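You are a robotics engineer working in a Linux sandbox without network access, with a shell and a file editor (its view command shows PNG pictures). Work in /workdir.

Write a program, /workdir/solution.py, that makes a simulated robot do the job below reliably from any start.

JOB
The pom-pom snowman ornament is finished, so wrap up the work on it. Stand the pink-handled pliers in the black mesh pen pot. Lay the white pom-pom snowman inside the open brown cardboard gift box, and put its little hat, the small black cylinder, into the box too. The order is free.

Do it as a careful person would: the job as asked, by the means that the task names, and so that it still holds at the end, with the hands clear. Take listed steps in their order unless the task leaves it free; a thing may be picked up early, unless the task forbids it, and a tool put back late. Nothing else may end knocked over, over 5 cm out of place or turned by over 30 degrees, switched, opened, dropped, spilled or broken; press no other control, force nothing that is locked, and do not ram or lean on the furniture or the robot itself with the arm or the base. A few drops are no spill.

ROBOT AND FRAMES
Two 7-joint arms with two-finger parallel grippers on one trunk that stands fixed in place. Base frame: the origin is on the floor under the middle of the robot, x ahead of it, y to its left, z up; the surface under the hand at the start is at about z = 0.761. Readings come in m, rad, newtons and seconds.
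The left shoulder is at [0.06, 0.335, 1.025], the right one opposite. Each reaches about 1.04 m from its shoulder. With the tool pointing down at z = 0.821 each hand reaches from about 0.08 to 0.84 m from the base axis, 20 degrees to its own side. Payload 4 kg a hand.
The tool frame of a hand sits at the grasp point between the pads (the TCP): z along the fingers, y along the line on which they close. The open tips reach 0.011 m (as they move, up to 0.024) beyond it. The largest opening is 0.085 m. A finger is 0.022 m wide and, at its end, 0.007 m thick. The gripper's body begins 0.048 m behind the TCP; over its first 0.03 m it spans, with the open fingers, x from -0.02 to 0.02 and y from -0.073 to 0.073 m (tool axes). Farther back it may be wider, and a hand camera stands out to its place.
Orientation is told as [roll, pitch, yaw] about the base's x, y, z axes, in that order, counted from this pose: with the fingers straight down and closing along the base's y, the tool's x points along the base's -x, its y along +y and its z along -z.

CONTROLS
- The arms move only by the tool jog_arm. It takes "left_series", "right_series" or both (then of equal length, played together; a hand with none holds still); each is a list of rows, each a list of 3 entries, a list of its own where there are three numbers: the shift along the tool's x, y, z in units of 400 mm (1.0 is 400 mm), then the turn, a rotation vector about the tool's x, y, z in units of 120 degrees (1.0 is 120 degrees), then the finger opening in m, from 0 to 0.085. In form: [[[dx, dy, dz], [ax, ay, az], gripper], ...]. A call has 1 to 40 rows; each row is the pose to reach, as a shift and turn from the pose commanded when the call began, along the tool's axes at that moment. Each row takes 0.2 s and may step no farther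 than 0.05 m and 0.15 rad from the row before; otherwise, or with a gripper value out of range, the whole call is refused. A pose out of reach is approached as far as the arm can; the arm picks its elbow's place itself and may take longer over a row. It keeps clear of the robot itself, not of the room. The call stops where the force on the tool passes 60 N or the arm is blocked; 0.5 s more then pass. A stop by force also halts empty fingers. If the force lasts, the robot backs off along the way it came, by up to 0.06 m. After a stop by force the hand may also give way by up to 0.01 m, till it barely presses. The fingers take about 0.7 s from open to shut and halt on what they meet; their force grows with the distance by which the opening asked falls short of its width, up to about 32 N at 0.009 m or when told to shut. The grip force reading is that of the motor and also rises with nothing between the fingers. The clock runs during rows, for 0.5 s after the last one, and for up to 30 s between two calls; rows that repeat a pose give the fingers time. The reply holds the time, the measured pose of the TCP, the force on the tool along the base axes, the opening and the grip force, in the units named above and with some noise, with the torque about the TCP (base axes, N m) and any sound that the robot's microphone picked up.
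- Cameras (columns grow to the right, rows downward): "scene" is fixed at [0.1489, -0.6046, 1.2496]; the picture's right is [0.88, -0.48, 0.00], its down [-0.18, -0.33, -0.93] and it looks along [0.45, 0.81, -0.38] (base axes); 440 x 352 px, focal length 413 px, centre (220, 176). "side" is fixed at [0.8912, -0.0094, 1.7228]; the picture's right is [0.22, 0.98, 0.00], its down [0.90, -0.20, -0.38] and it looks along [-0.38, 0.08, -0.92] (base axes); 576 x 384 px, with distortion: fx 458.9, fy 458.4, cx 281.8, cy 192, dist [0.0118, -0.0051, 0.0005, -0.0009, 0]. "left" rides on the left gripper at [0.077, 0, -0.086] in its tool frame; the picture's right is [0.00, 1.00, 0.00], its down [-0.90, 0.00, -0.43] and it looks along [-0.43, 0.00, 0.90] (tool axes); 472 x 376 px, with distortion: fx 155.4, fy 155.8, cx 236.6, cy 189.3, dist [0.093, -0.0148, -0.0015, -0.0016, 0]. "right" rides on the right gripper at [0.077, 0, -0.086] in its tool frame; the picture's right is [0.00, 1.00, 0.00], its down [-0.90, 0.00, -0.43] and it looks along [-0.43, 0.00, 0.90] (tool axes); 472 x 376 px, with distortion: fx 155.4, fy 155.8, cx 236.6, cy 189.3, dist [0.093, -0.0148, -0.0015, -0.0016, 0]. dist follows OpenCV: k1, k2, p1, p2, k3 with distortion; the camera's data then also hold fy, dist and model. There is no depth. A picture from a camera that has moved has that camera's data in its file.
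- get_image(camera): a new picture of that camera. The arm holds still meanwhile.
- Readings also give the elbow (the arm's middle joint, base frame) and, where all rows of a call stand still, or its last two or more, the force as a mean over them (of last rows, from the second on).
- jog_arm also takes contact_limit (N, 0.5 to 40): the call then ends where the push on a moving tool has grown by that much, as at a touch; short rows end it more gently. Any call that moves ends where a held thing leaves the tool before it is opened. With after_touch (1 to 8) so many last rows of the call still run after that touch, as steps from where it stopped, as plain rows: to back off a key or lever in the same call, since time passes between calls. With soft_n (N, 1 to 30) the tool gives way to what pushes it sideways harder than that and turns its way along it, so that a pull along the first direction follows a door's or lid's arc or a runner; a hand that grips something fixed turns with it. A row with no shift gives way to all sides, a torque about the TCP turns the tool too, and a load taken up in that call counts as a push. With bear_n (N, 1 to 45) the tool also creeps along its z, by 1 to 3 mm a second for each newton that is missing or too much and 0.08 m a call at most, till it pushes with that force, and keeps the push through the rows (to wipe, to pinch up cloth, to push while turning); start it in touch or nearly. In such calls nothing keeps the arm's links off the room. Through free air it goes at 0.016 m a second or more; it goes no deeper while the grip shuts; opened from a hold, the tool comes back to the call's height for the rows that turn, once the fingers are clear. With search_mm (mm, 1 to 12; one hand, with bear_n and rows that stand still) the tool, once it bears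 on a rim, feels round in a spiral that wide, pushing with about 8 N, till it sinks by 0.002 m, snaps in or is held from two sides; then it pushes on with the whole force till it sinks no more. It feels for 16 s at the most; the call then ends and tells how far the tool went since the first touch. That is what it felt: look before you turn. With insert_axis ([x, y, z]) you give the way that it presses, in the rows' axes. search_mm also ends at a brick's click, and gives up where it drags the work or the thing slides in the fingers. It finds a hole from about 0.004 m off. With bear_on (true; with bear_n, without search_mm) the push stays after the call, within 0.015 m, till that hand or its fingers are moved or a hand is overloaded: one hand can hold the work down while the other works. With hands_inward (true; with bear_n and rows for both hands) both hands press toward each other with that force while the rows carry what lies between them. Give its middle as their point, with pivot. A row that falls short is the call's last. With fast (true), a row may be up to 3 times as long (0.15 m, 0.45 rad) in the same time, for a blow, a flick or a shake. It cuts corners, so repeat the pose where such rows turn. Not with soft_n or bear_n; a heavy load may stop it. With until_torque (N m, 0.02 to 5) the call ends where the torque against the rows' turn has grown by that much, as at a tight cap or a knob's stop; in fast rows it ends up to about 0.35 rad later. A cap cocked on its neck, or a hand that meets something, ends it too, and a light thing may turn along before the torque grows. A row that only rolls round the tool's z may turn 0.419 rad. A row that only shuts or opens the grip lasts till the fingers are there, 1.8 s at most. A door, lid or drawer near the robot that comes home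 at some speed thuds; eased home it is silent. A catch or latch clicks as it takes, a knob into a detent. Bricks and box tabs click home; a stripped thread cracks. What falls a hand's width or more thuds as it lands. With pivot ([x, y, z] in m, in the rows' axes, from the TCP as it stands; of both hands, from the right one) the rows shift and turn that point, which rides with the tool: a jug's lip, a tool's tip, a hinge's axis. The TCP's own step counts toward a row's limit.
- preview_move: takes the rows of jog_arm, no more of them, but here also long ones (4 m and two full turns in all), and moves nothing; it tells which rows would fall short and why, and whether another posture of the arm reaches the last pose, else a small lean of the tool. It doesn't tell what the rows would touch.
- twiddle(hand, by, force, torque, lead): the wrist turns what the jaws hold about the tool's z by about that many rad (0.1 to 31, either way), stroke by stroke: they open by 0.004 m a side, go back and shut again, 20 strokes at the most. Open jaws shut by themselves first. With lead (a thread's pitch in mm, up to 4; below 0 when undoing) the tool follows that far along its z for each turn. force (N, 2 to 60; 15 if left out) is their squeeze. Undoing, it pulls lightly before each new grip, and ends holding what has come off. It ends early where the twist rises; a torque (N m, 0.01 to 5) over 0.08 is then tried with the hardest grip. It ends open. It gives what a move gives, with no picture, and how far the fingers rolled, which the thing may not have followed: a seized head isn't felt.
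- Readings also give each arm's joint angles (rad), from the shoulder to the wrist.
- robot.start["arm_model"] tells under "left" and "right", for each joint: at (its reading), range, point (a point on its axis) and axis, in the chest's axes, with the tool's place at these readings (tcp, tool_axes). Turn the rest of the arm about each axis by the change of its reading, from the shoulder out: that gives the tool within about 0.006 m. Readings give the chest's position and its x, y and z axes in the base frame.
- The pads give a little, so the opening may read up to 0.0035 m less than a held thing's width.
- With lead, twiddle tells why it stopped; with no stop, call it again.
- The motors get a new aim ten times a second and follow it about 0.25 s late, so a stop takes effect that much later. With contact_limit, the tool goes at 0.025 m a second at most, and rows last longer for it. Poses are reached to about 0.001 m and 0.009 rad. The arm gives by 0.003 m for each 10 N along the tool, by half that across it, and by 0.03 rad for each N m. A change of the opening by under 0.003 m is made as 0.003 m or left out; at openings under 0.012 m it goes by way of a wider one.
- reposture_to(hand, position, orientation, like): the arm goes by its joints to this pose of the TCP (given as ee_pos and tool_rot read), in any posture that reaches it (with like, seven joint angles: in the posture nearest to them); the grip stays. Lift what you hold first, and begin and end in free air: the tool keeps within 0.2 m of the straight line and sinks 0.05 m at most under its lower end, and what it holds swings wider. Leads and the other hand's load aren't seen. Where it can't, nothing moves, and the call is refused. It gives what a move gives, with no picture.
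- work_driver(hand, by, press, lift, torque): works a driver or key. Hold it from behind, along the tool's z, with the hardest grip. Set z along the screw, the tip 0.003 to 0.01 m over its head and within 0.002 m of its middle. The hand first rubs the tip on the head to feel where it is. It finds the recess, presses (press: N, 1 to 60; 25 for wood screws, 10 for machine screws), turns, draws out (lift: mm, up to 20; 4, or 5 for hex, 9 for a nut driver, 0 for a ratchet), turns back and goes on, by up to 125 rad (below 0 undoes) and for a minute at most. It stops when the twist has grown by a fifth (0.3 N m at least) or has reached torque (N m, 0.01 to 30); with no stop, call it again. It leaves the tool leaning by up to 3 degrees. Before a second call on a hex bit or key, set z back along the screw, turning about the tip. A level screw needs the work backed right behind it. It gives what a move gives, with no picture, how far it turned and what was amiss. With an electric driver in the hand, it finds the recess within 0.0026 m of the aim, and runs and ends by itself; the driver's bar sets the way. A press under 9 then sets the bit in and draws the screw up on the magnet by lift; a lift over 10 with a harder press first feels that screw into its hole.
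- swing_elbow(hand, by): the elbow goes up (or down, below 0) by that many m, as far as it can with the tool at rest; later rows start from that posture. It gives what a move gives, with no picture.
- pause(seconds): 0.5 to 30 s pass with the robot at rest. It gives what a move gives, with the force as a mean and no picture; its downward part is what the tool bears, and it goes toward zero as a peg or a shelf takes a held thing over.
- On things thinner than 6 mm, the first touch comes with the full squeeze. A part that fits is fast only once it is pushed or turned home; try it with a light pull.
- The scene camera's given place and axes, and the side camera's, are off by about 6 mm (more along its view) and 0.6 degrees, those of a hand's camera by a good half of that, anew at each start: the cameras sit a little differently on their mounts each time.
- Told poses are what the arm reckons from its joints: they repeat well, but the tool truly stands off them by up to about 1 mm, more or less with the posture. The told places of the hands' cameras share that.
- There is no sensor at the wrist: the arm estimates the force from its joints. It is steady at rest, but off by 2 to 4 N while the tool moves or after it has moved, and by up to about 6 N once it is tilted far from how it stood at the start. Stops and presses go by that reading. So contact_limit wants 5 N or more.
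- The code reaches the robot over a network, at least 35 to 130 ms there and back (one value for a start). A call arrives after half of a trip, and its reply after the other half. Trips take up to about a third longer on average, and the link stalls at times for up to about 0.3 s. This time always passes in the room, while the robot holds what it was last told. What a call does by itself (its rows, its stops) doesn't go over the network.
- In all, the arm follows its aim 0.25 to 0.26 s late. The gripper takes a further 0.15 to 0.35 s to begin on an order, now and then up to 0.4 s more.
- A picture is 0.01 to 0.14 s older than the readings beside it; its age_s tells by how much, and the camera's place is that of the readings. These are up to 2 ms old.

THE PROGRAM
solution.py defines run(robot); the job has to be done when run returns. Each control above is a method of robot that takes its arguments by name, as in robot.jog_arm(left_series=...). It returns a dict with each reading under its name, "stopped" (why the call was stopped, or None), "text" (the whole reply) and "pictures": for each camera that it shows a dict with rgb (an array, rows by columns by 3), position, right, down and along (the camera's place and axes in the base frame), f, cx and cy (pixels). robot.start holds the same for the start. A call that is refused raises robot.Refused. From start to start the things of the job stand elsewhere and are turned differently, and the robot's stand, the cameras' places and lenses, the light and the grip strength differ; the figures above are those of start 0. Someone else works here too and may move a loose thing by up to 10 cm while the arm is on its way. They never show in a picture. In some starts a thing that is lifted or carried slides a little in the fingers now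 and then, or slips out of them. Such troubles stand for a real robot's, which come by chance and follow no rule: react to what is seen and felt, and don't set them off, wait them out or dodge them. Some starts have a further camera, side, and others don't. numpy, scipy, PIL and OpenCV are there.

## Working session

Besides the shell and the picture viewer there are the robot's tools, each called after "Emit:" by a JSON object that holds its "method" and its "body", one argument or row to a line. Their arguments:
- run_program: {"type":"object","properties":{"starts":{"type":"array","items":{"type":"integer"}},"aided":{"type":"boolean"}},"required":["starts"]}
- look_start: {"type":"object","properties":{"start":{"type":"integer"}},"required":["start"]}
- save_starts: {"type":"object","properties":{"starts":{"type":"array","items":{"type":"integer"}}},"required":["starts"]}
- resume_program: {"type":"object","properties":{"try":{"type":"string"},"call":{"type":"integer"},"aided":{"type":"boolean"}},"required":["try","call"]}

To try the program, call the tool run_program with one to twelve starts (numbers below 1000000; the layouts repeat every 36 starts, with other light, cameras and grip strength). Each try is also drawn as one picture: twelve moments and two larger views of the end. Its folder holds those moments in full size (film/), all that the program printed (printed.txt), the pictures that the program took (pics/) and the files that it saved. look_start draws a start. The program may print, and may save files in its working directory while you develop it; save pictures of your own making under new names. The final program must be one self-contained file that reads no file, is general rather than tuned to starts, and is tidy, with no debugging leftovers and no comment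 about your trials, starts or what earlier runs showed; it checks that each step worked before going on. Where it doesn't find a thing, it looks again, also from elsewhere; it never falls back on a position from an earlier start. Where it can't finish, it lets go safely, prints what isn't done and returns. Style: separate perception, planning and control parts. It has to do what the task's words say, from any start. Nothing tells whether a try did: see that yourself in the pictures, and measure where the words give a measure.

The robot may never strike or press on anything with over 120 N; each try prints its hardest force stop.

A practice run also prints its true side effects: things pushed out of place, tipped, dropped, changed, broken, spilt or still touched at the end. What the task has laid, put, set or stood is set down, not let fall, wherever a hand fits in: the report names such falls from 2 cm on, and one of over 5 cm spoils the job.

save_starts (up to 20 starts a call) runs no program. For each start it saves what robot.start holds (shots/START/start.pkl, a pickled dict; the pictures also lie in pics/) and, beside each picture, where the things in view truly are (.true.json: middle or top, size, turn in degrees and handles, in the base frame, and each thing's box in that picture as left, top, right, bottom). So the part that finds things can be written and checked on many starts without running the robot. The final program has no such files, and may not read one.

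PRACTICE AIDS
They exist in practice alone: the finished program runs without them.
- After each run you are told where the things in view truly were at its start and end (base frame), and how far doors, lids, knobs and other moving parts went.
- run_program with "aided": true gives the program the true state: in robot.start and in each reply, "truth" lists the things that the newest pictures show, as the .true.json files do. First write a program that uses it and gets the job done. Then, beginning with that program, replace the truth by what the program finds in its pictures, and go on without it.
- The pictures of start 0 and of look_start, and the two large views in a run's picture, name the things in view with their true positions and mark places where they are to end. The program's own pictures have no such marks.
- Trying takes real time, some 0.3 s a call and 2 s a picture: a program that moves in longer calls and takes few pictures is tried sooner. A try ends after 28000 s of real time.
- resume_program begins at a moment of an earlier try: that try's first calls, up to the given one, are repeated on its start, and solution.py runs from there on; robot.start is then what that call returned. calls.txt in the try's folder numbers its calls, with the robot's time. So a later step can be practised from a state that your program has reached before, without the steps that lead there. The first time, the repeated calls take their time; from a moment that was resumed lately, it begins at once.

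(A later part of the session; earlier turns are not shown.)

```bash
cd /workdir && wc -l src/*.py dev/*.py && cat src/00_head.py src/10_geometry.py
```

```text
    18 src/00_head.py
   244 src/10_geometry.py
   186 src/20_views.py
    91 src/21_calibration.py
   224 src/22_fit.py
   249 src/23_scene.py
   327 src/30_planning.py
   129 src/40_control.py
   270 src/50_job.py
    64 dev/base.py
    18 dev/brief.py
    45 dev/collect.py
    43 dev/common.py
     8 dev/edit.py
    30 dev/evalfind.py
    53 dev/hooks.py
    76 dev/per.py
    18 dev/plantest.py
    19 dev/potlook.py
    16 dev/t1.py
    11 dev/t2.py
     7 dev/t3.py
    12 dev/t4.py
  2158 total
"""Wrap up the snowman ornament: hat and snowman into the gift box, pliers into the pen pot.

Parts: geometry (frames, shapes, kinematics), perception (pictures to poses),
planning (poses to grasps and set-downs), control (motions) and the job itself.
All poses are 4 x 4 matrices in the base frame, lengths in m, angles in rad.
"""
import copy
import functools
import itertools
from dataclasses import dataclass, replace

import cv2
import numpy as np
from scipy import optimize
from scipy.spatial.transform import Rotation

cv2.setNumThreads(1)

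# ======================================================================================
# Geometry
# ======================================================================================

TABLE_Z = 0.761
SAFE_Z = TABLE_Z + 0.120    # over everything that stands on the table
SIDES = {"left": 1, "right": -1}
UP = np.array([0.0, 0.0, 1.0])
DEG = np.pi / 180

BOX_SIZE = np.array([0.125, 0.085, 0.070])      # frame: middle of the underside, x lengthwise
BOX_WALL, BOX_FLOOR = 0.003, 0.004
POT_RADIUS, POT_HEIGHT, POT_FLOOR = 0.040, 0.098, 0.004     # frame: middle of the underside
HAT_RADIUS, HAT_HEIGHT = 0.0125, 0.022          # frame: its middle
BALL_CENTRES = np.array([[0, 0, 0], [0.046, 0, -0.005]])    # snowman: body, head
BALL_RADII = np.array([0.026, 0.021])
FLUFF = 0.003                                   # loose yarn around each ball
NOSE = np.array([0.044, -0.004, 0.019])
HANDLE_RADIUS = 0.005                           # pliers' frame: tip of the jaws, handles along -x
HANDLE_LINE = np.array([[-0.050, 0.0065], [-0.0685, 0.014], [-0.0885, 0.0204], [-0.1085, 0.0224],
                        [-0.1285, 0.0202], [-0.149, 0.016]])


def frame(position=(0, 0, 0), rotation=np.eye(3)):
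    """A pose, or a stack of poses."""
    pose = np.zeros(np.broadcast_shapes(np.shape(position)[:-1], rotation.shape[:-2]) + (4, 4))
    pose[..., :3, :3], pose[..., :3, 3], pose[..., 3, 3] = rotation, position, 1
    return pose


def carry(pose, points):
    """Points of a frame, expressed in its parent; pose may be a stack of poses."""
    moved = np.asarray(points) @ np.swapaxes(pose[..., :3, :3], -1, -2)
    return moved + (pose[:3, 3] if pose.ndim == 2 else pose[:, None, :3, 3])


def shifted(pose, shift):
    return frame(pose[..., :3, 3] + shift, pose[..., :3, :3])


def raised(pose, rise):
    return shifted(pose, np.multiply.outer(rise, UP))


def lowest(pose, points):
    """The height of the lowest of some points of a frame."""
    return (pose[..., 2, :3] @ points.T).min(axis=-1) + pose[..., 2, 3]


def turn(vector):
    return Rotation.from_rotvec(vector).as_matrix()


def yaw_pitch_roll(yaw, pitch, roll):
    return Rotation.from_euler("ZYX", np.stack(np.broadcast_arrays(yaw, pitch, roll), axis=-1)).as_matrix()


def turn_vector(rotation):
    return Rotation.from_matrix(rotation).as_rotvec()


def level(angle):
    """The horizontal unit vector with this heading."""
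    return np.stack([np.cos(angle), np.sin(angle), np.zeros_like(angle)], axis=-1)


def heading(vector):
    return np.arctan2(vector[..., 1], vector[..., 0])


def dot(a, b):
    return np.sum(a * b, axis=-1)


def wrap(angle):
    return (angle + np.pi) % (2 * np.pi) - np.pi


def lean(angle, toward):
    """The turn that swings a downward axis by an angle toward a heading."""
    return turn(angle * level(toward - np.pi / 2))


def hand_down(camera_heading, pitch=0.0, roll=0.0):
    """Tool axes with the fingers down and the camera on the side of a heading; pitch swings them to that side."""
    return yaw_pitch_roll(camera_heading, -pitch, np.pi + roll)


def gap_between(a, b):
    """Distance and angle between two poses."""
    return (np.linalg.norm(a[:3, 3] - b[:3, 3]),
            np.linalg.norm(turn_vector(a[:3, :3].T @ b[:3, :3])))


def combinations(*choices):
    return np.array(list(itertools.product(*choices)), float)


def cuboid(xs, ys, zs):
    return combinations(xs, ys, zs)


def circle(radius, z=0.0, count=24):
    angles = np.linspace(0, 2 * np.pi, count, endpoint=False)
    return np.c_[radius * np.cos(angles), radius * np.sin(angles), np.full(count, z)]


def cylinder(radius, bottom, top, count=24):
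    return np.r_[circle(radius, bottom, count), circle(radius, top, count)]


def sphere(radius, count=120):
    z = np.linspace(-1, 1, count)
    angles = np.arange(count) * np.pi * (3 - np.sqrt(5))
    return radius * np.c_[np.sqrt(1 - z * z) * np.cos(angles), np.sqrt(1 - z * z) * np.sin(angles), z]


def tip_reach(opening):
    """How far the fingertips stand beyond the TCP; they move on an arc."""
    return np.sqrt(0.0575 ** 2 - (opening / 2 - 0.0055) ** 2) - 0.033


def finger_sections(opening):
    """The links of one finger and half of the palm: (half width in x, outline in tool y, z)."""
    pad = np.array([opening / 2, tip_reach(opening)])
    elbow, crank = pad + [0.026, -0.051], np.array([0.062, pad[1] - 0.098])
    knuckle, root = pad + [0.008, -0.044], np.array([0.013, -0.077])
    across = np.array([0.006, 0.0])
    return [
        (0.011, pad + [[0, 0], [0.008, 0], [0.0145, -0.012], [0.0145, -0.040], [0, -0.040]]),
        (0.0135, pad + [[0, -0.040], [0.0145, -0.039], [0.027, -0.043], [0.032, -0.051], [0, -0.051]]),
        (0.0135, np.array([elbow - across, elbow + across, crank + across, crank - across])),
        (0.0195, np.array([knuckle + [0, 0.005], knuckle + across, root + across, root - across,
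                           knuckle - across])),
        (0.020, np.array([[0, -0.048], [0.024, -0.048], [0.042, -0.080], [0, -0.080]])),
    ]


def gripper_parts(opening):
    """Convex parts of fingers and palm in the tool frame."""
    return [np.array([[x, side * y, z] for x in (-half, half) for y, z in outline])
            for side in (1, -1) for half, outline in finger_sections(opening)]


WRIST_PARTS = [cylinder(0.043, -0.140, -0.080, 12), cylinder(0.047, -0.350, -0.140, 12),
               cuboid((0.035, 0.105), (-0.025, 0.025), (-0.125, -0.075))]


@functools.cache
def hand_points(opening, spacing=0.005):
    """Points on the outside of the whole hand in the tool frame."""
    points = []
    for half, outline in finger_sections(opening):
        for a, b in zip(outline, np.roll(outline, -1, axis=0)):
            count = int(np.ceil(np.linalg.norm(b - a) / spacing))
            for y, z in np.linspace(a, b, count, endpoint=False):
                points.append(cuboid((-half, 0, half), (-y, y), (z,)))
    points += [circle(0.040 if z > -0.14 else 0.047, z, 12) for z in np.arange(-0.09, -0.36, -0.03)]
    points.append(cuboid(np.linspace(0.06, 0.105, 4), (-0.025, 0, 0.025), (-0.125, -0.075)))
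    return np.concatenate(points)


class Kinematics:
    """One arm's joints, from the model that the robot tells at the start."""

    STRETCH = 0.728     # farthest comfortable distance from the shoulder to the wrist

    def __init__(self, start, side):
        model = start["arm_model"][side]
        chest = frame(start["chest position"], np.array(start["chest axes"]).T)
        self.rest, self.limits = np.array(model["at"]), np.array(model["range"])
        self.points = carry(chest, model["point"])
        self.axes = np.array(model["axis"]) @ chest[:3, :3].T
        self.axes /= np.linalg.norm(self.axes, axis=1, keepdims=True)
        tool_axes = Rotation.from_matrix(np.array(model["tool_axes"]).T).as_matrix()
        self.tool = chest @ frame(model["tcp"], tool_axes)
        self.shoulder = self.points[1]
        self.hand_length = (self.tool[:3, 3] - self.points[5]) @ self.tool[:3, 2]
        self.upper_arm, self.forearm = np.linalg.norm(np.diff(self.points[1::2], axis=0), axis=1)
        self.spin = self.axes[0, 2]

    def chain(self, joints):
        """The tool pose, and each joint's point and axis."""
        rotation, shift = np.eye(3), np.zeros(3)
        points, axes = np.empty((7, 3)), np.empty((7, 3))
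        for i, step in enumerate(turn(self.axes * (joints - self.rest)[:, None])):
            points[i], axes[i] = rotation @ self.points[i] + shift, rotation @ self.axes[i]
            rotation = rotation @ step
            shift = points[i] - rotation @ self.points[i]
        return frame(shift, rotation) @ self.tool, points, axes

    def wrist(self, poses):
        """The wrist's place as seen from the shoulder."""
        return poses[..., :3, 3] - self.hand_length * poses[..., :3, 2] - self.shoulder

    def stretch(self, poses):
        return np.linalg.norm(self.wrist(poses), axis=-1)

    def within_reach(self, pose):
        """The pose, drawn in level toward the shoulder as far as the arm needs."""
        wrist = self.wrist(pose)
        excess = np.hypot(*wrist[:2]) - np.sqrt(max(self.STRETCH ** 2 - wrist[2] ** 2, 0))
        return shifted(pose, -max(excess, 0) * level(heading(wrist)))

    def wrist_angles(self, poses):
        """The last three joints' angles when the elbow stands straight over the line from shoulder to wrist."""
        wrist = self.wrist(poses)
        stretch = np.linalg.norm(wrist, axis=-1, keepdims=True)
        dip = np.arccos(np.clip((self.forearm ** 2 + stretch ** 2 - self.upper_arm ** 2)
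                                / (2 * self.forearm * stretch), -1, 1))
        normal = level(heading(wrist) + np.pi / 2)
        forearm = (np.cos(dip) * wrist + np.sin(dip) * np.cross(normal, wrist)) / stretch
        hinge = np.cross(forearm, poses[..., :3, 2])
        hinge *= np.where(dot(hinge, normal) < 0, -1, 1)[..., None] / np.linalg.norm(hinge, axis=-1, keepdims=True)
        return (np.arctan2(dot(np.cross(normal, hinge), forearm), dot(normal, hinge)),
                np.arctan2(dot(np.cross(forearm, poses[..., :3, 2]), hinge), dot(forearm, poses[..., :3, 2])),
                np.arctan2(dot(poses[..., :3, 0], hinge), -dot(poses[..., :3, 1], hinge)))

    def solve(self, pose):
        """Joint angles with the elbow up that put the tool at a pose, or None."""
        if self.stretch(pose) > self.STRETCH + 0.004:
            return None
        wrist = self.wrist(pose)
        bend = 2 * np.arccos(min(np.linalg.norm(wrist) / (self.upper_arm + self.forearm), 0.99))
        slope = np.arctan2(np.hypot(wrist[0], wrist[1]), wrist[2]) - 0.43 * bend
        twist, flex, roll = self.wrist_angles(pose)
        joints = np.array([self.spin * heading(wrist), slope, 0, bend, -self.spin * twist, flex, self.spin * roll])
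        for _ in range(60):
            tool, points, axes = self.chain(joints)
            error = np.r_[pose[:3, 3] - tool[:3, 3], 0.3 * turn_vector(pose[:3, :3] @ tool[:3, :3].T)]
            if np.linalg.norm(error) < 5e-4:
                return joints if abs(joints[2]) < 0.5 else None
            jacobian = np.r_[np.cross(axes, tool[:3, 3] - points).T, 0.3 * axes.T]
            step = jacobian.T @ np.linalg.solve(jacobian @ jacobian.T + 1e-4 * np.eye(6), error)
            joints = np.clip(joints + step * min(1, 0.3 / np.abs(step).max()),
                             self.limits[:, 0] + 0.08, self.limits[:, 1] - 0.08)
        return None


def tool_pose(readings, side):
    rotation = Rotation.from_euler("xyz", readings[side + "_tool_rot"]).as_matrix()
    return frame(readings[side + "_ee_pos"], rotation @ hand_down(np.pi))
```

```bash
cd /workdir && cat src/20_views.py src/21_calibration.py
```

```text
# ======================================================================================
# Perception
# ======================================================================================

def ramp(values, zero, one):
    """0 at one threshold, 1 at the other, linear between."""
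    return np.clip((values - zero) / (one - zero), 0, 1).astype(np.float32)


def blur(image, sigma):
    return cv2.GaussianBlur(image, (0, 0), sigma)


def disc(radius):
    reach = int(np.ceil(radius))
    steps = np.arange(-reach, reach + 1)
    return (np.hypot(*np.meshgrid(steps, steps)) <= radius + 0.01).astype(np.uint8)


class Grid:
    """Square cells over a part of the table; rows run along x, columns along y."""

    def __init__(self, low, high, cell):
        self.low, self.cell = np.array(low[:2], float), cell
        xs, ys = (np.arange(a, b, cell) for a, b in zip(self.low, high))
        self.xy = np.stack(np.meshgrid(xs, ys, indexing="ij"), axis=-1)
        self.shape = self.xy.shape[:2]

    @classmethod
    def around(cls, centre, reach, cell):
        return cls(centre[:2] - reach, centre[:2] + reach, cell)

    def plane(self, z):
        return np.dstack([self.xy, np.full(self.shape, z)])

    def index(self, points):
        cells = np.rint((points[..., :2] - self.low) / self.cell).astype(int)
        return tuple(np.clip(cells[..., k], 0, self.shape[k] - 1) for k in (0, 1))


class View:
    """An undistorted picture, its camera's place, and what each pixel looks like."""

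    def __init__(self, name, picture, mounts, robot_parts, tints):
        self.name, self.mounts = name, mounts
        axes = np.array([picture["right"], picture["down"], picture["along"]]).T
        self.told_pose = frame(picture["position"], Rotation.from_matrix(axes).as_matrix())
        self.focal = np.array([picture["f"], picture.get("fy", picture["f"])])
        self.centre = np.array([picture["cx"], picture["cy"]]) - 0.5
        lens = np.array([[self.focal[0], 0, self.centre[0]], [0, self.focal[1], self.centre[1]], [0, 0, 1]])
        self.shape = picture["rgb"].shape[:2]
        source = cv2.initUndistortRectifyMap(lens, np.array(picture.get("dist", np.zeros(5)), float), None,
                                             lens, self.shape[::-1], cv2.CV_32FC1)
        rgb = cv2.remap(np.float32(picture["rgb"]), *source, cv2.INTER_LINEAR, None, cv2.BORDER_REPLICATE)
        framed = cv2.remap(np.ones(self.shape, np.uint8), *source, cv2.INTER_NEAREST) > 0
        margin = disc(5 if name in SIDES else 7)
        self.clear = framed & ~cv2.dilate(self.mask(robot_parts), margin).astype(bool)
        cues = colour_cues(rgb, paper_colour(self, rgb, tints))
        self.light = np.float16(cues.pop("light"))
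        self._cues = {name: np.uint8(np.rint(255 * cue)) for name, cue in cues.items()}

    def cue(self, *names):
        """From 0 to 1: how much each pixel looks like any of some materials."""
        return functools.reduce(np.maximum, (self._cues[name] for name in names), np.uint8(0)) / np.float32(255)

    def through(self, opening):
        """The same view, cut down to what shows through an opening."""
        view = copy.copy(self)
        view.clear = self.clear & (self.mask([opening]) > 0)
        return view

    @property
    def pose(self):
        return self.told_pose @ self.mounts[self.name]

    def project(self, points):
        """Pixels of points; those behind the camera land far outside the picture."""
        pose = self.pose
        local = (points - pose[:3, 3]) @ pose[:3, :3]
        return np.clip(local[..., :2] / np.maximum(local[..., 2:], 0.005) * self.focal, -2e4, 2e4) + self.centre

    def rays(self, pixels):
        """Directions of pixels in the camera's frame."""
        flat = (pixels - self.centre) / self.focal
        return np.concatenate([flat, np.ones(flat.shape[:-1] + (1,))], axis=-1)

    def depth(self, points):
        return (points - self.pose[:3, 3]) @ self.pose[:3, 2]

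    def scale(self, point):
        """Pixels to the metre at a point."""
        return self.focal[0] / max(self.depth(point), 0.05)

    def sample(self, image, points):
        """The image's values at a table of points, 0 outside the picture."""
        return cv2.remap(np.float32(image), np.float32(self.project(points)), None, cv2.INTER_LINEAR)

    def mask(self, parts):
        """The pixels covered by convex parts."""
        mask = np.zeros(self.shape, np.uint8)
        for part in parts:
            if self.depth(part).max() > 0.02:
                outline = cv2.convexHull(np.float32(self.project(part)))
                cv2.fillConvexPoly(mask, np.int32(np.rint(outline * 16)), 1, shift=4)
        return mask


def distinct(views, apart):
    """The first of the views from each viewpoint."""
    chosen = []
    for view in views:
        if all(np.linalg.norm(view.told_pose[:3, 3] - other.told_pose[:3, 3]) > apart for other in chosen):
            chosen.append(view)
    return chosen


def best_views(views, place, count, apart):
    """The views that show a place best, from viewpoints that lie apart."""
    around = place + circle(0.04, count=8)[None]
    merits = {view: view.sample(view.clear, around).mean() * min(view.scale(place), 1000) for view in views}
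    return distinct(sorted((view for view in reversed(views) if merits[view] > 0), key=merits.get, reverse=True),
                    apart)[:count]


def robot_parts(readings, models, camera):
    """Convex parts of both arms, as far as they can hide something from this camera."""
    parts = []
    for side, model in models.items():
        tool = tool_pose(readings, side)
        hand = gripper_parts(min(readings[side + "_grip_width"], 0.085))
        parts += [carry(tool, part) for part in hand + ([] if camera == side else WRIST_PARTS)]
        if camera != side:
            joints = model.chain(np.array(readings[side + "_joint angles"]))[1][1::2]
            parts += [np.r_[a + sphere(0.075, 30), b + sphere(0.075, 30)] for a, b in zip(joints, joints[1:])]
    return parts


WORK_AREA = (0.15, -0.50), (1.15, 0.95)


def paper_colour(view, rgb, tints):
    """The colour of the paper that covers the table; tints collects what this camera made of it."""
    plane = Grid((0.30, -0.30), (0.95, 0.80), 0.008).plane(TABLE_Z)
    colours = view.sample(blur(rgb, 1.0), plane)[view.sample(view.clear, plane) > 0.99] + 1
    colours = colours[colours.max(axis=1) < 1.5 * colours.min(axis=1)]
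    brightness, tint = 180.0, np.ones(3)
    if len(colours) > 50:
        colours = colours[colours.mean(axis=1) >= 0.6 * np.percentile(colours.mean(axis=1), 90)]
        brightness = np.median(colours.mean(axis=1))
        tint = np.median(colours / colours.mean(axis=1, keepdims=True), axis=0)
        if brightness * tint.max() < 240:
            tints.append(tint)
    return np.float32(brightness * (np.median(tints, axis=0) if tints else tint))


def colour_cues(rgb, paper):
    """Maps from 0 to 1 that tell how much each pixel looks like each material."""
    logs = np.log((rgb + 6) / (paper + 6))
    light = logs.mean(axis=2)
    smooth = blur(logs, 0.7)
    warm, yellow = smooth[..., 0] - smooth[..., 1], smooth[..., 1] - smooth[..., 2]
    hue = yellow / np.maximum(warm, 0.1)
    tint = blur(warm + yellow, 0.8)
    grey = ramp(np.hypot(warm, yellow), 0.40, 0.22)
    fine = blur(light, 0.6)
    speckle = np.minimum(blur(cv2.morphologyEx(fine, cv2.MORPH_TOPHAT, disc(3.5)), 2.0),
                         blur(cv2.morphologyEx(fine, cv2.MORPH_BLACKHAT, disc(3.5)), 2.0))
    cues = dict(
        light=light,
        brown=(np.minimum(ramp(yellow, 0.08, 0.22), ramp(warm, 0.03, 0.11))
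               * ramp(hue, 0.6, 0.85) * ramp(warm, 0.70, 0.55)),
        pink=ramp(warm, 0.15, 0.50) * ramp(hue, -0.15, -0.35),
        red=ramp(warm, 0.35, 0.70) * ramp(np.abs(hue), 0.40, 0.25),
        orange=ramp(warm, 0.30, 0.55) * ramp(hue, 0.25, 0.45) * ramp(light, -0.9, -0.7),
        black=ramp(light, -0.55, -1.00) * grey,
        dark=ramp(light, -0.25, -0.65) * grey,
        wire=ramp(cv2.morphologyEx(light, cv2.MORPH_BLACKHAT, disc(4)), 0.05, 0.35) * grey,
        fluffy=(ramp(tint, -0.015, -0.045) * ramp(speckle, 0.004, 0.012)
                * ramp(blur(light, 2.0), -1.1, -0.8) * grey),
        gaudy=ramp(tint, 0.05, 0.10),
    )
    coloured = ramp(np.hypot(warm, yellow), 0.12, 0.25)
    cues["clutter"] = np.maximum(coloured, cues["black"]) * np.where(warm > 0.1, ramp(hue, -0.3, -0.1), 1)
    cues["pale"] = 1 - np.maximum(cues["brown"], cues["black"])
    cues["bare"] = (1 - coloured) * ramp(light, -0.8, -0.5)
    return cues


class Calibration:
    """Corrects how the cameras sit on their mounts, so that their views of the table agree."""

    GRID = Grid(*WORK_AREA, 0.0015)
    MARK_Z = TABLE_Z + 0.004
    PARTNERS = 12       # earlier views that each new one is compared with
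    VIEWS = 24          # that are enough

    def __init__(self, cameras):
        self.cameras = list(cameras)
        self.mounts = {name: np.eye(4) for name in cameras}
        self.spread = np.array([[0.003, 0.003, 0.006] + [0.35 * DEG] * 3 if name in SIDES else
                                [0.005, 0.005, 0.010] + [0.6 * DEG] * 3 for name in cameras])
        self.flats, self.matches, self.count = [], [], 0

    def _flatten(self, view):
        """The view laid flat on the table with its contrast evened out, and where it is of use."""
        plane = self.GRID.plane(self.MARK_Z)
        pixel_size = np.maximum(view.depth(plane), 0) ** 1.5 / view.focal[0] / np.sqrt(view.pose[2, 3] - TABLE_Z)
        usable = (view.sample(view.clear, plane) > 0.99) & (pixel_size < 0.0045)
        light = blur(view.sample(view.light, plane), 1.3)
        image = np.uint8(np.clip(128 + 350 * (light - blur(light, 5)), 0, 255))
        return image, cv2.erode(np.uint8(usable), disc(10))

    def _sightings(self, view, pose, cells):
        """Camera number, told camera pose and ray for cells of a view that was flattened from a pose."""
        points = np.c_[self.GRID.low + cells[:, ::-1] * self.GRID.cell, np.full(len(cells), self.MARK_Z)]
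        return (np.full(len(cells), self.cameras.index(view.name)),
                np.repeat(view.told_pose[None], len(cells), axis=0), carry(np.linalg.inv(pose), points))

    def learn(self, views):
        if self.count < self.VIEWS:
            self.count += len(views)
            for view in views:
                self._match(view)
            self._solve()

    def _match(self, view):
        """Finds the view's marks on the table again in earlier views."""
        image, usable = self._flatten(view)
        corners = cv2.goodFeaturesToTrack(image, 200, 0.02, 10, mask=usable, blockSize=9)
        if corners is None:
            return
        for other, other_pose, other_image, other_usable in self.flats:
            marks = corners[other_usable[tuple(corners[:, 0, ::-1].astype(int).T)] > 0, 0]
            if len(marks) == 0:
                continue
            found = cv2.calcOpticalFlowPyrLK(image, other_image, marks, None, maxLevel=1)[0]
            back = cv2.calcOpticalFlowPyrLK(other_image, image, found, None, maxLevel=1)[0]
            good = (np.linalg.norm(back - marks, axis=1) < 0.5) & (np.linalg.norm(found - marks, axis=1) < 20)
            for k in np.flatnonzero(good):
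                patches = (cv2.getRectSubPix(image, (21, 21), marks[k].tolist()),
                           cv2.getRectSubPix(other_image, (21, 21), found[k].tolist()))
                good[k] = cv2.matchTemplate(*patches, cv2.TM_CCOEFF_NORMED)[0, 0] > 0.8
            if good.any():
                self.matches.append(self._sightings(view, view.pose, marks[good])
                                    + self._sightings(other, other_pose, found[good]))
        self.flats = self.flats[1 - self.PARTNERS:] + [(view, view.pose, image, usable)]

    def _mounts(self, values):
        return np.array([frame(step[:3], turn(step[3:])) for step in values.reshape(-1, 6) * self.spread])

    def _on_table(self, values, cameras, told_poses, rays):
        poses = told_poses @ self._mounts(values)[cameras]
        directions = np.einsum("nij,nj->ni", poses[:, :3, :3], rays)
        slopes = directions[:, :2] / -directions[:, 2:]
        return poses[:, :2, 3] + slopes * (poses[:, 2:3, 3] - self.MARK_Z), slopes

    def _solve(self):
        """Robust least squares; a mark's unknown height only shifts it along the parallax."""
        if not self.matches:
            return
        columns = [np.concatenate(column) for column in zip(*self.matches)]
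        values = np.zeros(self.spread.size)
        parallax = self._on_table(values, *columns[:3])[1] - self._on_table(values, *columns[3:])[1]
        amount = np.linalg.norm(parallax, axis=1)
        along = parallax / np.maximum(amount, 1e-6)[:, None]

        def gaps(values):
            gap = self._on_table(values, *columns[:3])[0] - self._on_table(values, *columns[3:])[0]
            return np.r_[gap[:, 0] * along[:, 1] - gap[:, 1] * along[:, 0], np.sum(gap * along, axis=1)]

        base = gaps(values)
        slopes = np.array([gaps(step) - base for step in np.eye(len(values))]).T
        for tolerance in np.geomspace(0.008, 0.001, 30):
            scale = np.r_[np.full(len(amount), tolerance), np.hypot(tolerance, 0.005 * amount)]
            weighted = 0.2 * slopes.T / (scale ** 2 + (base + slopes @ values) ** 2)
            values = -np.linalg.solve(weighted @ slopes + np.eye(len(values)), weighted @ base)
        self.mounts.update(zip(self.cameras, self._mounts(values)))
```

```bash
cd /workdir && cat src/22_fit.py
```

```text
@dataclass
class Kind:
    """What a thing looks like: convex parts in its own frame, by colour cue; the first cue is the main one."""
    layers: dict
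    solid: list         # convex parts that a hand has to keep clear of
    rest: float         # height of its frame over what it lies on
    headings: np.ndarray
    covers: tuple       # cues of what may stand in front of it
    enough: float       # the least agreement at which it counts as found
    badge: float = 0.4  # how much of the agreement hangs on the second cue

    @property
    def points(self):
        return np.concatenate(self.solid)

    @property
    def middle(self):
        return (self.points.min(axis=0) + self.points.max(axis=0)) / 2


def handle_parts():
    beads = [[sphere(HANDLE_RADIUS, 30) + [x, side * y, 0] for x, y in HANDLE_LINE] for side in (1, -1)]
    return [np.r_[a, b] for row in beads for a, b in zip(row, row[1:])]


def rim_parts():
    rings = np.stack([circle(radius, z, 16) for radius in (POT_RADIUS - 0.003, POT_RADIUS)
                      for z in (POT_HEIGHT - 0.005, POT_HEIGHT)], axis=1)
    return list(np.concatenate([rings, np.roll(rings, 1, axis=0)], axis=1))


def wall_parts():
    (x, y), heights = BOX_SIZE[:2] / 2, (0, BOX_SIZE[2])
    return [wall for side in (1, -1) for wall in (cuboid((side * x, side * (x - BOX_WALL)), (-y, y), heights),
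                                                  cuboid((-x, x), (side * y, side * (y - BOX_WALL)), heights))]


def ball_parts(fluff):
    return [centre + sphere(radius + fluff) for centre, radius in zip(BALL_CENTRES, BALL_RADII)]


HAT_PART = cylinder(HAT_RADIUS, -HAT_HEIGHT / 2, HAT_HEIGHT / 2)
POT_BASE = cylinder(POT_RADIUS, 0, POT_FLOOR)
PLIERS_HEAD = cuboid((-0.047, -0.015), (-0.010, 0.010), (-0.005, 0.005))
PLIERS_JAWS = np.r_[PLIERS_HEAD[4:], cuboid((0,), (-0.003, 0.003), (-0.003, 0.003))]
FLAT_DISC = cylinder(0.019, 0, 0.002)
YARN_RADIUS = 0.046
YARN_BALL = sphere(YARN_RADIUS)
ROUND = np.zeros(1)
KINDS = {
    "box": Kind({"brown": [np.concatenate(wall_parts())]}, wall_parts(),
                0.0, np.arange(0, 180, 15) * DEG, ("fluffy", "red", "black", "pink"), 0.60),
    "pot": Kind({"dark": [POT_BASE], "wire": rim_parts()}, [POT_BASE] + rim_parts(),
                0.0, ROUND, ("brown", "red", "pink"), 0.34, badge=0.8),
    "pliers": Kind({"pink": handle_parts(), "black": [PLIERS_JAWS]}, handle_parts() + [PLIERS_HEAD, PLIERS_JAWS],
                   HANDLE_RADIUS, np.arange(0, 360, 10) * DEG, ("brown", "red"), 0.50),
    "snowman": Kind({"fluffy": ball_parts(FLUFF), "orange": [NOSE + sphere(0.004, 30)]}, ball_parts(0),
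                    BALL_RADII[0], np.arange(0, 360, 20) * DEG, ("gaudy",), 0.36, badge=0.3),
    "hat": Kind({"black": [HAT_PART]}, [HAT_PART], HAT_HEIGHT / 2, ROUND, ("brown", "red", "pink"), 0.50),
}
LOOKALIKES = {
    "hat": Kind({"black": [FLAT_DISC]}, [FLAT_DISC], 0.0, ROUND, KINDS["hat"].covers, 0.45),
    "snowman": Kind({"fluffy": [YARN_BALL]}, [YARN_BALL], YARN_RADIUS, ROUND, KINDS["snowman"].covers, 0.30),
}
UPPER_HANDLES = [part for part in handle_parts() if part[:, 0].mean() < -0.09]
STANDING_PLIERS = Kind({"pink": UPPER_HANDLES}, UPPER_HANDLES, 0.0, KINDS["pliers"].headings, ("red",), 0.40)
IN_BOX = {
    "hat": replace(KINDS["hat"], covers=()),
    "snowman": replace(KINDS["snowman"], layers={"pale": ball_parts(FLUFF)}, covers=(), enough=0.45),
}
BOX_OPENING = cuboid(*np.outer(BOX_SIZE[:2] / 2 - BOX_WALL, (-1, 1)), BOX_SIZE[2:])
CONTAINERS = {"hat": "box", "snowman": "box", "pliers": "pot"}


def silhouette(outlines, shape):
    """The share of each pixel that convex point sets cover."""
    mask = np.zeros(shape, np.uint8)
    for points in np.int32(np.rint(outlines * 16)):
        cv2.fillConvexPoly(mask, cv2.convexHull(points), 255, cv2.LINE_AA, 4)
    return mask / np.float32(255)


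def uncovered(view, kind):
    """Where a view would show this kind of thing if it were there."""
    return view.clear * (1 - view.cue(*kind.covers))


class Patch:
    """The part of a view around a thing, ready for comparing poses of that thing with it."""

    def __init__(self, view, kind, pose):
        self.view, self.badge = view, kind.badge
        self.parts = {cue: np.array(parts) for cue, parts in kind.layers.items()}
        pixels = view.project(carry(pose, kind.points))
        self.scale = view.scale(carry(pose, kind.middle))
        margin, size = 0.03 * self.scale + 3, np.array(view.shape[::-1])
        self.corner = np.clip(pixels.min(axis=0) - margin, 0, size - 2).astype(int)
        end = np.clip(pixels.max(axis=0) + margin, self.corner + 2, size).astype(int)
        window = np.s_[self.corner[1]:end[1], self.corner[0]:end[0]]
        self.clear, in_sight = np.float32(view.clear[window]), uncovered(view, kind)[window]
        found = {cue: view.cue(cue)[window] for cue in self.parts}
        self.pros = {cue: found[cue] * self.clear for cue in self.parts}
        self.cons = {cue: (1 - found[cue]) * in_sight for cue in self.parts}
        self.gains = {cue: blur(self.pros[cue] - self.cons[cue], 1.2) for cue in self.parts}

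    def _outlines(self, pose, cue):
        return self.view.project(carry(pose, self.parts[cue])) - self.corner

    def score(self, pose):
        """Pixels that speak for a pose, less those that speak against it."""
        return sum(np.vdot(silhouette(self._outlines(pose, cue), gain.shape), gain)
                   for cue, gain in self.gains.items())

    def _nudged(self, outlines, cue):
        """Outlines shifted by the pixel or two that a camera's place may be off."""
        gain = self.gains[cue]
        scores = cv2.matchTemplate(np.pad(gain, 2), silhouette(outlines, gain.shape), cv2.TM_CCORR)
        return outlines + np.subtract(cv2.minMaxLoc(scores)[3], 2)

    def judge(self, pose):
        """How much of the thing is in sight, and how well its colours fill its outline and end there."""
        sights, contrasts = [], []
        for cue, pros in self.pros.items():
            outlines = self._nudged(self._outlines(pose, cue), cue)
            inside = silhouette(outlines, self.clear.shape)
            core = inside * blur(inside, 1.2) ** 3
            around = cv2.dilate(inside, disc(max(2.5, 0.008 * self.scale))) - cv2.dilate(inside, disc(1))
            framed = np.mean((outlines >= 0).all(axis=-1) & (outlines < self.clear.shape[::-1]).all(axis=-1))
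            seen = np.vdot(core, pros + self.cons[cue])
            sights.append(framed * seen / (core.sum() + 0.1))
            contrasts.append(np.vdot(core, pros) / (seen + 0.1) - np.vdot(around, pros) / (np.vdot(around, self.clear) + 1))
        if len(sights) == 1:
            return sights[0], contrasts[0]
        return (sights[0] * (1 - self.badge * (1 - sights[1])),
                contrasts[0] * (1 - self.badge * sights[1] * (1 - contrasts[1])))


SLIDE, RISE, LOOSE = [0, 1, 5], [0, 1, 2, 5], [0, 1, 2, 3, 4, 5]    # of three shifts and three turns
BETWEEN_PADS = [0, 2, 4]


def fit(kind, views, pose, free=SLIDE, about=None, stiffness=0.01):
    """The pose nearby at which the thing's outline suits the views best.

    It is free to shift and turn along some axes of a frame, by default upright ones at its middle.
    """
    patches = [patch for patch in (Patch(view, kind, pose) for view in views) if patch.clear.any()]
    about = frame(carry(pose, kind.middle)) if about is None else about
    relative, reach = np.linalg.inv(about) @ pose, np.ptp(kind.points, axis=0).max() / 2
    free = [axis for axis in free if axis < 3 or len(kind.headings) > 1]

    def posed(values):
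        step = np.zeros(6)
        step[free] = values
        return about @ frame(step[:3], turn(step[3:] / reach)) @ relative

    def cost(values):
        moved = posed(values)
        return stiffness * np.sum((1000 * values) ** 2) - sum(patch.score(moved) for patch in patches)

    values = np.zeros(len(free))
    for size in (0.006, 0.002):
        simplex = values + size * np.r_[np.zeros((1, len(free))), np.eye(len(free))]
        values = optimize.minimize(cost, values, method="Nelder-Mead",
                                   options=dict(initial_simplex=simplex, xatol=size / 8, fatol=np.inf)).x
    return posed(values)


def evidence(kind, views, pose):
    return sum(Patch(view, kind, pose).score(pose) for view in views)


def displacement(kind, before, after):
    """How far a thing's points lie apart in two poses, on average."""
    return np.linalg.norm(carry(after, kind.points) - carry(before, kind.points), axis=1).mean()


def agreement(kind, views, pose):
    """From 0 to 1: how well the views that have the thing in sight bear out this pose."""
    patches = [Patch(view, kind, pose) for view in views]
    sight, contrast = np.array([patch.judge(pose) for patch in patches]).T
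    weights = sight ** 2 * np.minimum([patch.scale / 500 for patch in patches], 1) ** 2
    return np.sum(weights * contrast) / (np.sum(weights) + 0.05)


def witnesses(kind, views, pose):
    """From how many viewpoints a thing is seen in this pose."""
    verdicts = {view: Patch(view, kind, pose).judge(pose) for view in views}
    return len(distinct([view for view, (sight, contrast) in verdicts.items()
                         if sight > 0.4 and contrast > 0.6 * kind.enough], 0.10))


def consensus(views, cue, plane, kind=None):
    """The mean of a cue over the views that see each point of a plane, sharper views counting more."""
    total, seen = 0, 0
    for view in views:
        weight = np.minimum(view.focal[0] / np.maximum(view.depth(plane), 0.05) / 500, 1.5) ** 2
        found = view.cue(cue) * view.clear
        total = total + weight * view.sample(found, plane)
        seen = seen + weight * view.sample(np.maximum(found, uncovered(view, kind)) if kind else view.clear, plane)
    return np.float32(total / (seen + 0.2))


def guesses(kind, views, base, count):
    """The likeliest poses of a thing that lies at a height, found by its outline from above."""
    grid, half = Grid(*WORK_AREA, 0.003), 40
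    poses = [frame(UP * (base + kind.rest), turn(angle * UP)) @ frame(kind.middle * [-1, -1, 0])
             for angle in kind.headings]
    scores = np.zeros((len(poses),) + grid.shape, np.float32)
    for weight, (cue, parts) in zip((1.0, 0.25), kind.layers.items()):
        found = consensus(views, cue, grid.plane(base + kind.rest + np.mean(parts, axis=(0, 1))[2]), kind)
        for score, pose in zip(scores, poses):
            inside = silhouette(carry(pose, parts)[..., 1::-1] / grid.cell + half, (2 * half + 1,) * 2)
            around = cv2.dilate(inside, disc(4)) - cv2.dilate(inside, disc(1))
            score += weight * cv2.filter2D(found, -1, inside / inside.sum() - around / around.sum())
    results = []
    for _ in range(count):
        k, i, j = np.unravel_index(scores.argmax(), scores.shape)
        results.append(shifted(poses[k], np.r_[grid.xy[i, j], 0]))
        alike = np.abs(wrap(kind.headings - kind.headings[k])) < 60 * DEG
        scores[alike, max(i - 10, 0):i + 11, max(j - 10, 0):j + 11] = -1
    return results
```

```bash
cd /workdir && cat src/23_scene.py
```

```text
def standing_poses(pot):
    """Ways in which the pliers can stand in the pot, jaws down."""
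    toward, slant, spin = combinations(np.arange(0, 360, 30), (12, 26), (-30, 0, 30)).T * DEG
    tips = pot[:3, 3] + POT_FLOOR * UP - 0.11 * (slant - 12 * DEG)[:, None] * level(toward)
    return frame(tips, yaw_pitch_roll(toward, np.pi / 2 + slant, spin))


def is_inside(name, pose, container):
    """Whether a thing in this pose is where the job wants it."""
    local = np.linalg.inv(container) @ pose
    if name == "pliers":
        waist = carry(local, [-0.09, 0, 0])
        return np.hypot(*waist[:2]) < POT_RADIUS and waist[2] < POT_HEIGHT + 0.015 and local[2, 0] < -0.7
    centres = carry(local, BALL_CENTRES if name == "snowman" else np.zeros((1, 3)))
    return bool((np.abs(centres) < BOX_SIZE * [0.5, 0.5, 0.9]).all())


@dataclass
class Load:
    """The thing in a hand."""
    name: str
    side: str
    in_hand: np.ndarray     # its pose in the tool frame
    seen: bool = True       # whether the hand's camera last showed it there


class Scene:
    """All that has been seen so far, and where the things of the job are believed to be."""

    MEMORY = 16         # views that a search draws on
    MOVED = 0.008       # a smaller shift is put down to the cameras

    def __init__(self, cameras, models):
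        self.models, self.calibration = models, Calibration(cameras)
        self.tints = {name: [] for name in cameras}
        self.views, self.poses, self.load = [], {}, None
        self.since = dict.fromkeys(KINDS, 0)    # first view taken after each thing last moved
        self.last_places = {}

    def add(self, pictures, readings):
        """Takes in pictures of one moment; gives their views."""
        views = [View(name, picture, self.calibration.mounts, robot_parts(readings, self.models, name),
                      self.tints[name]) for name, picture in pictures.items()]
        if self.load:
            self._follow_load(views, tool_pose(readings, self.load.side))
        self.calibration.learn(views)
        self.views += views
        return views

    def _follow_load(self, views, tool):
        """Sees how the load sits between the pads, then blanks it out of the views."""
        load, kind = self.load, KINDS[self.load.name]
        if any(view.name == load.side for view in views):
            expected = tool @ load.in_hand
            pose = fit(kind, views, expected, BETWEEN_PADS, tool, stiffness=1.0)
            load.merit = agreement(kind, views, pose)
            load.seen = load.merit > 0.5 * kind.enough
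            load.slid = displacement(kind, expected, pose)
            if load.seen and displacement(kind, expected, pose) > self.MOVED:
                load.in_hand = np.linalg.inv(tool) @ pose
        for view in views:
            parts = [carry(tool @ load.in_hand, part) for parts in kind.layers.values() for part in parts]
            view.clear &= cv2.dilate(view.mask(parts), disc(5)) == 0

    def forget(self, name, keep=0):
        """A thing has moved; only the last few views may still show it."""
        if name in self.poses:
            self.last_places[name] = carry(self.poses.pop(name), KINDS[name].middle)
        self.since[name] = len(self.views) - keep

    def take(self, name, side, in_hand):
        self.forget(name)
        self.load = Load(name, side, in_hand)

    def part_with(self, tool):
        """The load has left the hand."""
        self.forget(self.load.name)
        self.last_places[self.load.name], self.load = tool[:3, 3], None

    def _best_views(self, name, pose):
        return best_views(self.views[self.since[name]:], carry(pose, KINDS[name].middle), 8, 0.04)

    def is_stowed(self, name):
        container = CONTAINERS.get(name)
        return (name in self.poses and container in self.poses
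                and is_inside(name, self.poses[name], self.poses[container]))

    def _is_other_thing(self, name, pose, views):
        """Whether a find is better explained by something else that looks alike."""
        if name not in LOOKALIKES:
            return False
        middle = carry(pose, KINDS[name].middle)
        if "pot" in self.poses and np.linalg.norm((middle - self.poses["pot"][:3, 3])[:2]) < POT_RADIUS + 0.005:
            return True
        if "pliers" in self.poses and np.linalg.norm(middle - carry(self.poses["pliers"], [-0.008, 0, 0])) < 0.015:
            return True
        other = LOOKALIKES[name]
        rival = fit(other, views, frame([*middle[:2], TABLE_Z + other.rest]))
        return (np.linalg.norm((rival[:3, 3] - middle)[:2]) < other.points[:, 0].max()
                and evidence(other, views, rival) > evidence(KINDS[name], views, pose))

    def _settle(self, name, pose):
        """Sharpens a find; it may rise, and the pliers may tilt, where the views clearly ask for that."""
        kind, views = KINDS[name], self._best_views(name, pose)
        pose = fit(kind, views, pose)
        if name not in CONTAINERS or len(distinct(views, 0.10)) < 3:
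            return pose
        loose = fit(kind, views, pose, LOOSE if name == "pliers" else RISE)
        change = np.abs(carry(loose, kind.points)[:, 2] - carry(pose, kind.points)[:, 2]).max()
        return loose if change > (0.004 if name == "pliers" else 0.008) else pose

    def _find_in_box(self, name, views):
        kind, box = IN_BOX[name], self.poses["box"]
        views = [view.through(carry(box, BOX_OPENING)) for view in best_views(views, box[:3, 3], 6, 0.04)]
        if not views:
            return None
        poses = [fit(kind, views, guess) for guess in guesses(kind, views, box[2, 3] + BOX_FLOOR, 2)]
        pose = max(poses, key=lambda pose: evidence(kind, views, pose))
        return pose if agreement(kind, views, pose) > kind.enough and is_inside(name, pose, box) else None

    def _find_in_pot(self, name, views):
        kind, pot = STANDING_PLIERS, self.poses["pot"]
        views, poses = best_views(views, pot[:3, 3] + POT_HEIGHT * UP, 6, 0.04), standing_poses(pot)
        if not views:
            return None
        patches = [Patch(view, kind, pose) for view in views for pose in poses[::24]]
        pose = max(poses, key=lambda pose: sum(patch.score(pose) for patch in patches))
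        pose = fit(kind, views, pose, LOOSE, stiffness=0.1)
        return pose if agreement(kind, views, pose) > kind.enough and is_inside(name, pose, pot) else None

    def _find_outside(self, name, views):
        """Looks on the table, then on top of other things; a find in an unlikely place needs three witnesses."""
        kind, last_place = KINDS[name], self.last_places.get(name)
        anchor = self.poses["box"][:3, 3] if last_place is None and "box" in self.poses else last_place
        for rises, count in ((0.0,), 5), ((0.012, 0.030, 0.050, 0.070), 2):
            on_table = rises == (0.0,)
            if not on_table and (name not in CONTAINERS or len(distinct(views, 0.10)) < 3):
                break
            finds = []
            for guess in (guess for rise in rises for guess in guesses(kind, views, TABLE_Z + rise, count)):
                near = best_views(views, carry(guess, kind.middle), 10, 0.04)
                if not near or agreement(kind, near, guess) < 0.3 * kind.enough:
                    continue
                pose = fit(kind, near, guess, SLIDE if on_table else RISE if name == "hat" else LOOSE)
                distance = 0 if anchor is None else np.linalg.norm((carry(pose, kind.middle) - anchor)[:2])
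                likely = on_table and (name == "box" or last_place is not None and distance < 0.18)
                merit = agreement(kind, near, pose) - 0.6 * max(distance - 0.35, 0)
                if (merit > kind.enough and (likely or witnesses(kind, near, pose) >= 3)
                        and not self._is_other_thing(name, pose, near)):
                    finds.append((merit, pose))
            if finds:
                return self._settle(name, max(finds, key=lambda find: find[0])[1])
        return None

    def search(self, name):
        """Looks for a thing in the views taken since it last moved; tells whether it was found."""
        views, container = self.views[self.since[name]:], CONTAINERS.get(name)
        if not views:
            return False
        pose = None
        if container in self.poses:
            pose = self._find_in_box(name, views) if container == "box" else self._find_in_pot(name, views)
        if pose is None:
            pose = self._find_outside(name, views[-self.MEMORY:])
        if pose is not None:
            self.poses[name] = pose
        return pose is not None

    def examine(self, name):
        """Goes over a find again once it has been seen from close by; tells whether it stands."""
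        self.poses[name] = pose = self._settle(name, self.poses[name])
        if self._is_other_thing(name, pose, self._best_views(name, pose)):
            del self.poses[name]
        return name in self.poses

    def sight(self, name, views):
        """The largest share of a thing's place that any of the views shows in some detail."""
        pose = self.poses[name]
        patches = [Patch(view, KINDS[name], pose) for view in views]
        return max(patch.judge(pose)[0] * (patch.scale > 250) for patch in patches)

    def confirm(self, name, views):
        """Whether new views show a thing where it was; if so, they sharpen its pose."""
        kind, before = KINDS[name], self.poses[name]
        merit, now = agreement(kind, views, before), fit(kind, views, before)
        if merit < 0.4 * kind.enough or (displacement(kind, before, now) > self.MOVED
                                         and agreement(kind, views, now) > merit + 0.15):
            return False
        self.poses[name] = fit(kind, self._best_views(name, before), before)
        return True

    def review(self, views):
        """Checks the known things against new views; gives the names of those that are no longer in place."""
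        moved = []
        for name in [name for name in self.poses if not self.is_stowed(name)]:
            if self.sight(name, views) < 0.45 or self.confirm(name, views):
                continue
            contents = [thing for thing in CONTAINERS if CONTAINERS[thing] == name and self.is_stowed(thing)]
            for thing in [name] + contents:
                self.forget(thing, keep=len(views))
            self.search(name)
            moved.append(name)
        return moved

    def heights(self, grid, without):
        """How high things stand over each cell (0 where nothing does), where thin clutter lies, and bare paper."""
        views = best_views(self.views, np.r_[grid.xy.mean(axis=(0, 1)), TABLE_Z], 12, 0.12)
        heights, known = np.zeros(grid.shape, np.float32), np.zeros(grid.shape, np.uint8)
        for name, pose in self.poses.items():
            kind = KINDS[name]
            known |= footprint(grid, carry(pose, np.r_[PLIERS_HEAD, PLIERS_JAWS] if name == "pliers" else kind.points))
            for part in [] if name in without else kind.solid:
                stamp(heights, grid, carry(pose, part))

        def hull(cue, rise, least, thickness=0.0):
            filled = np.uint8(consensus(views, cue, grid.plane(TABLE_Z + rise)) > least)
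            return cv2.morphologyEx(filled, cv2.MORPH_OPEN, disc(thickness / 2 / grid.cell))

        def widened(cells, distance):
            return cv2.dilate(cells, disc(distance / grid.cell))

        for rise in np.arange(0.024, 0.11, 0.012):
            np.maximum(heights, hull("red", rise, 0.7, 0.006) * (TABLE_Z + rise + 0.006), out=heights)
        yarn = hull("fluffy", YARN_RADIUS, 0.4, 0.05) & (widened(known, 0.004) == 0)
        yarn = cv2.morphologyEx(yarn, cv2.MORPH_OPEN, disc(0.025 / grid.cell))
        np.maximum(heights, widened(yarn, 0.006) * (TABLE_Z + 2 * YARN_RADIUS), out=heights)
        beyond_table = widened(hull("clutter", 0.0, 0.5, 0.10), 0.02)
        box_shadow = hull("brown", 0.006, 0.3) & widened(known, 0.04)
        open_table = (widened(known | box_shadow, 0.005) | beyond_table) == 0
        lumps = hull("clutter", 0.010, 0.75, 0.016) & open_table
        np.maximum(heights, lumps * (TABLE_Z + 0.018), out=heights)
        return heights, hull("clutter", 0.003, 0.35) & open_table, hull("bare", 0.0, 0.6)


def footprint(grid, points):
    cells = (points[:, 1::-1] - grid.low[::-1]) / grid.cell
    mask = np.zeros(grid.shape, np.uint8)
    return cv2.fillConvexPoly(mask, cv2.convexHull(np.int32(np.rint(cells))), 1)


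def stamp(heights, grid, part):
    """Raises a height map to the top of a convex part."""
    levels = np.linspace(part[:, 2].mean(), part[:, 2].max(), 6)
    for low, high in zip(np.r_[0, levels[1:]], levels[1:]):
        np.maximum(heights, footprint(grid, part[part[:, 2] >= low]) * np.float32(high), out=heights)
```

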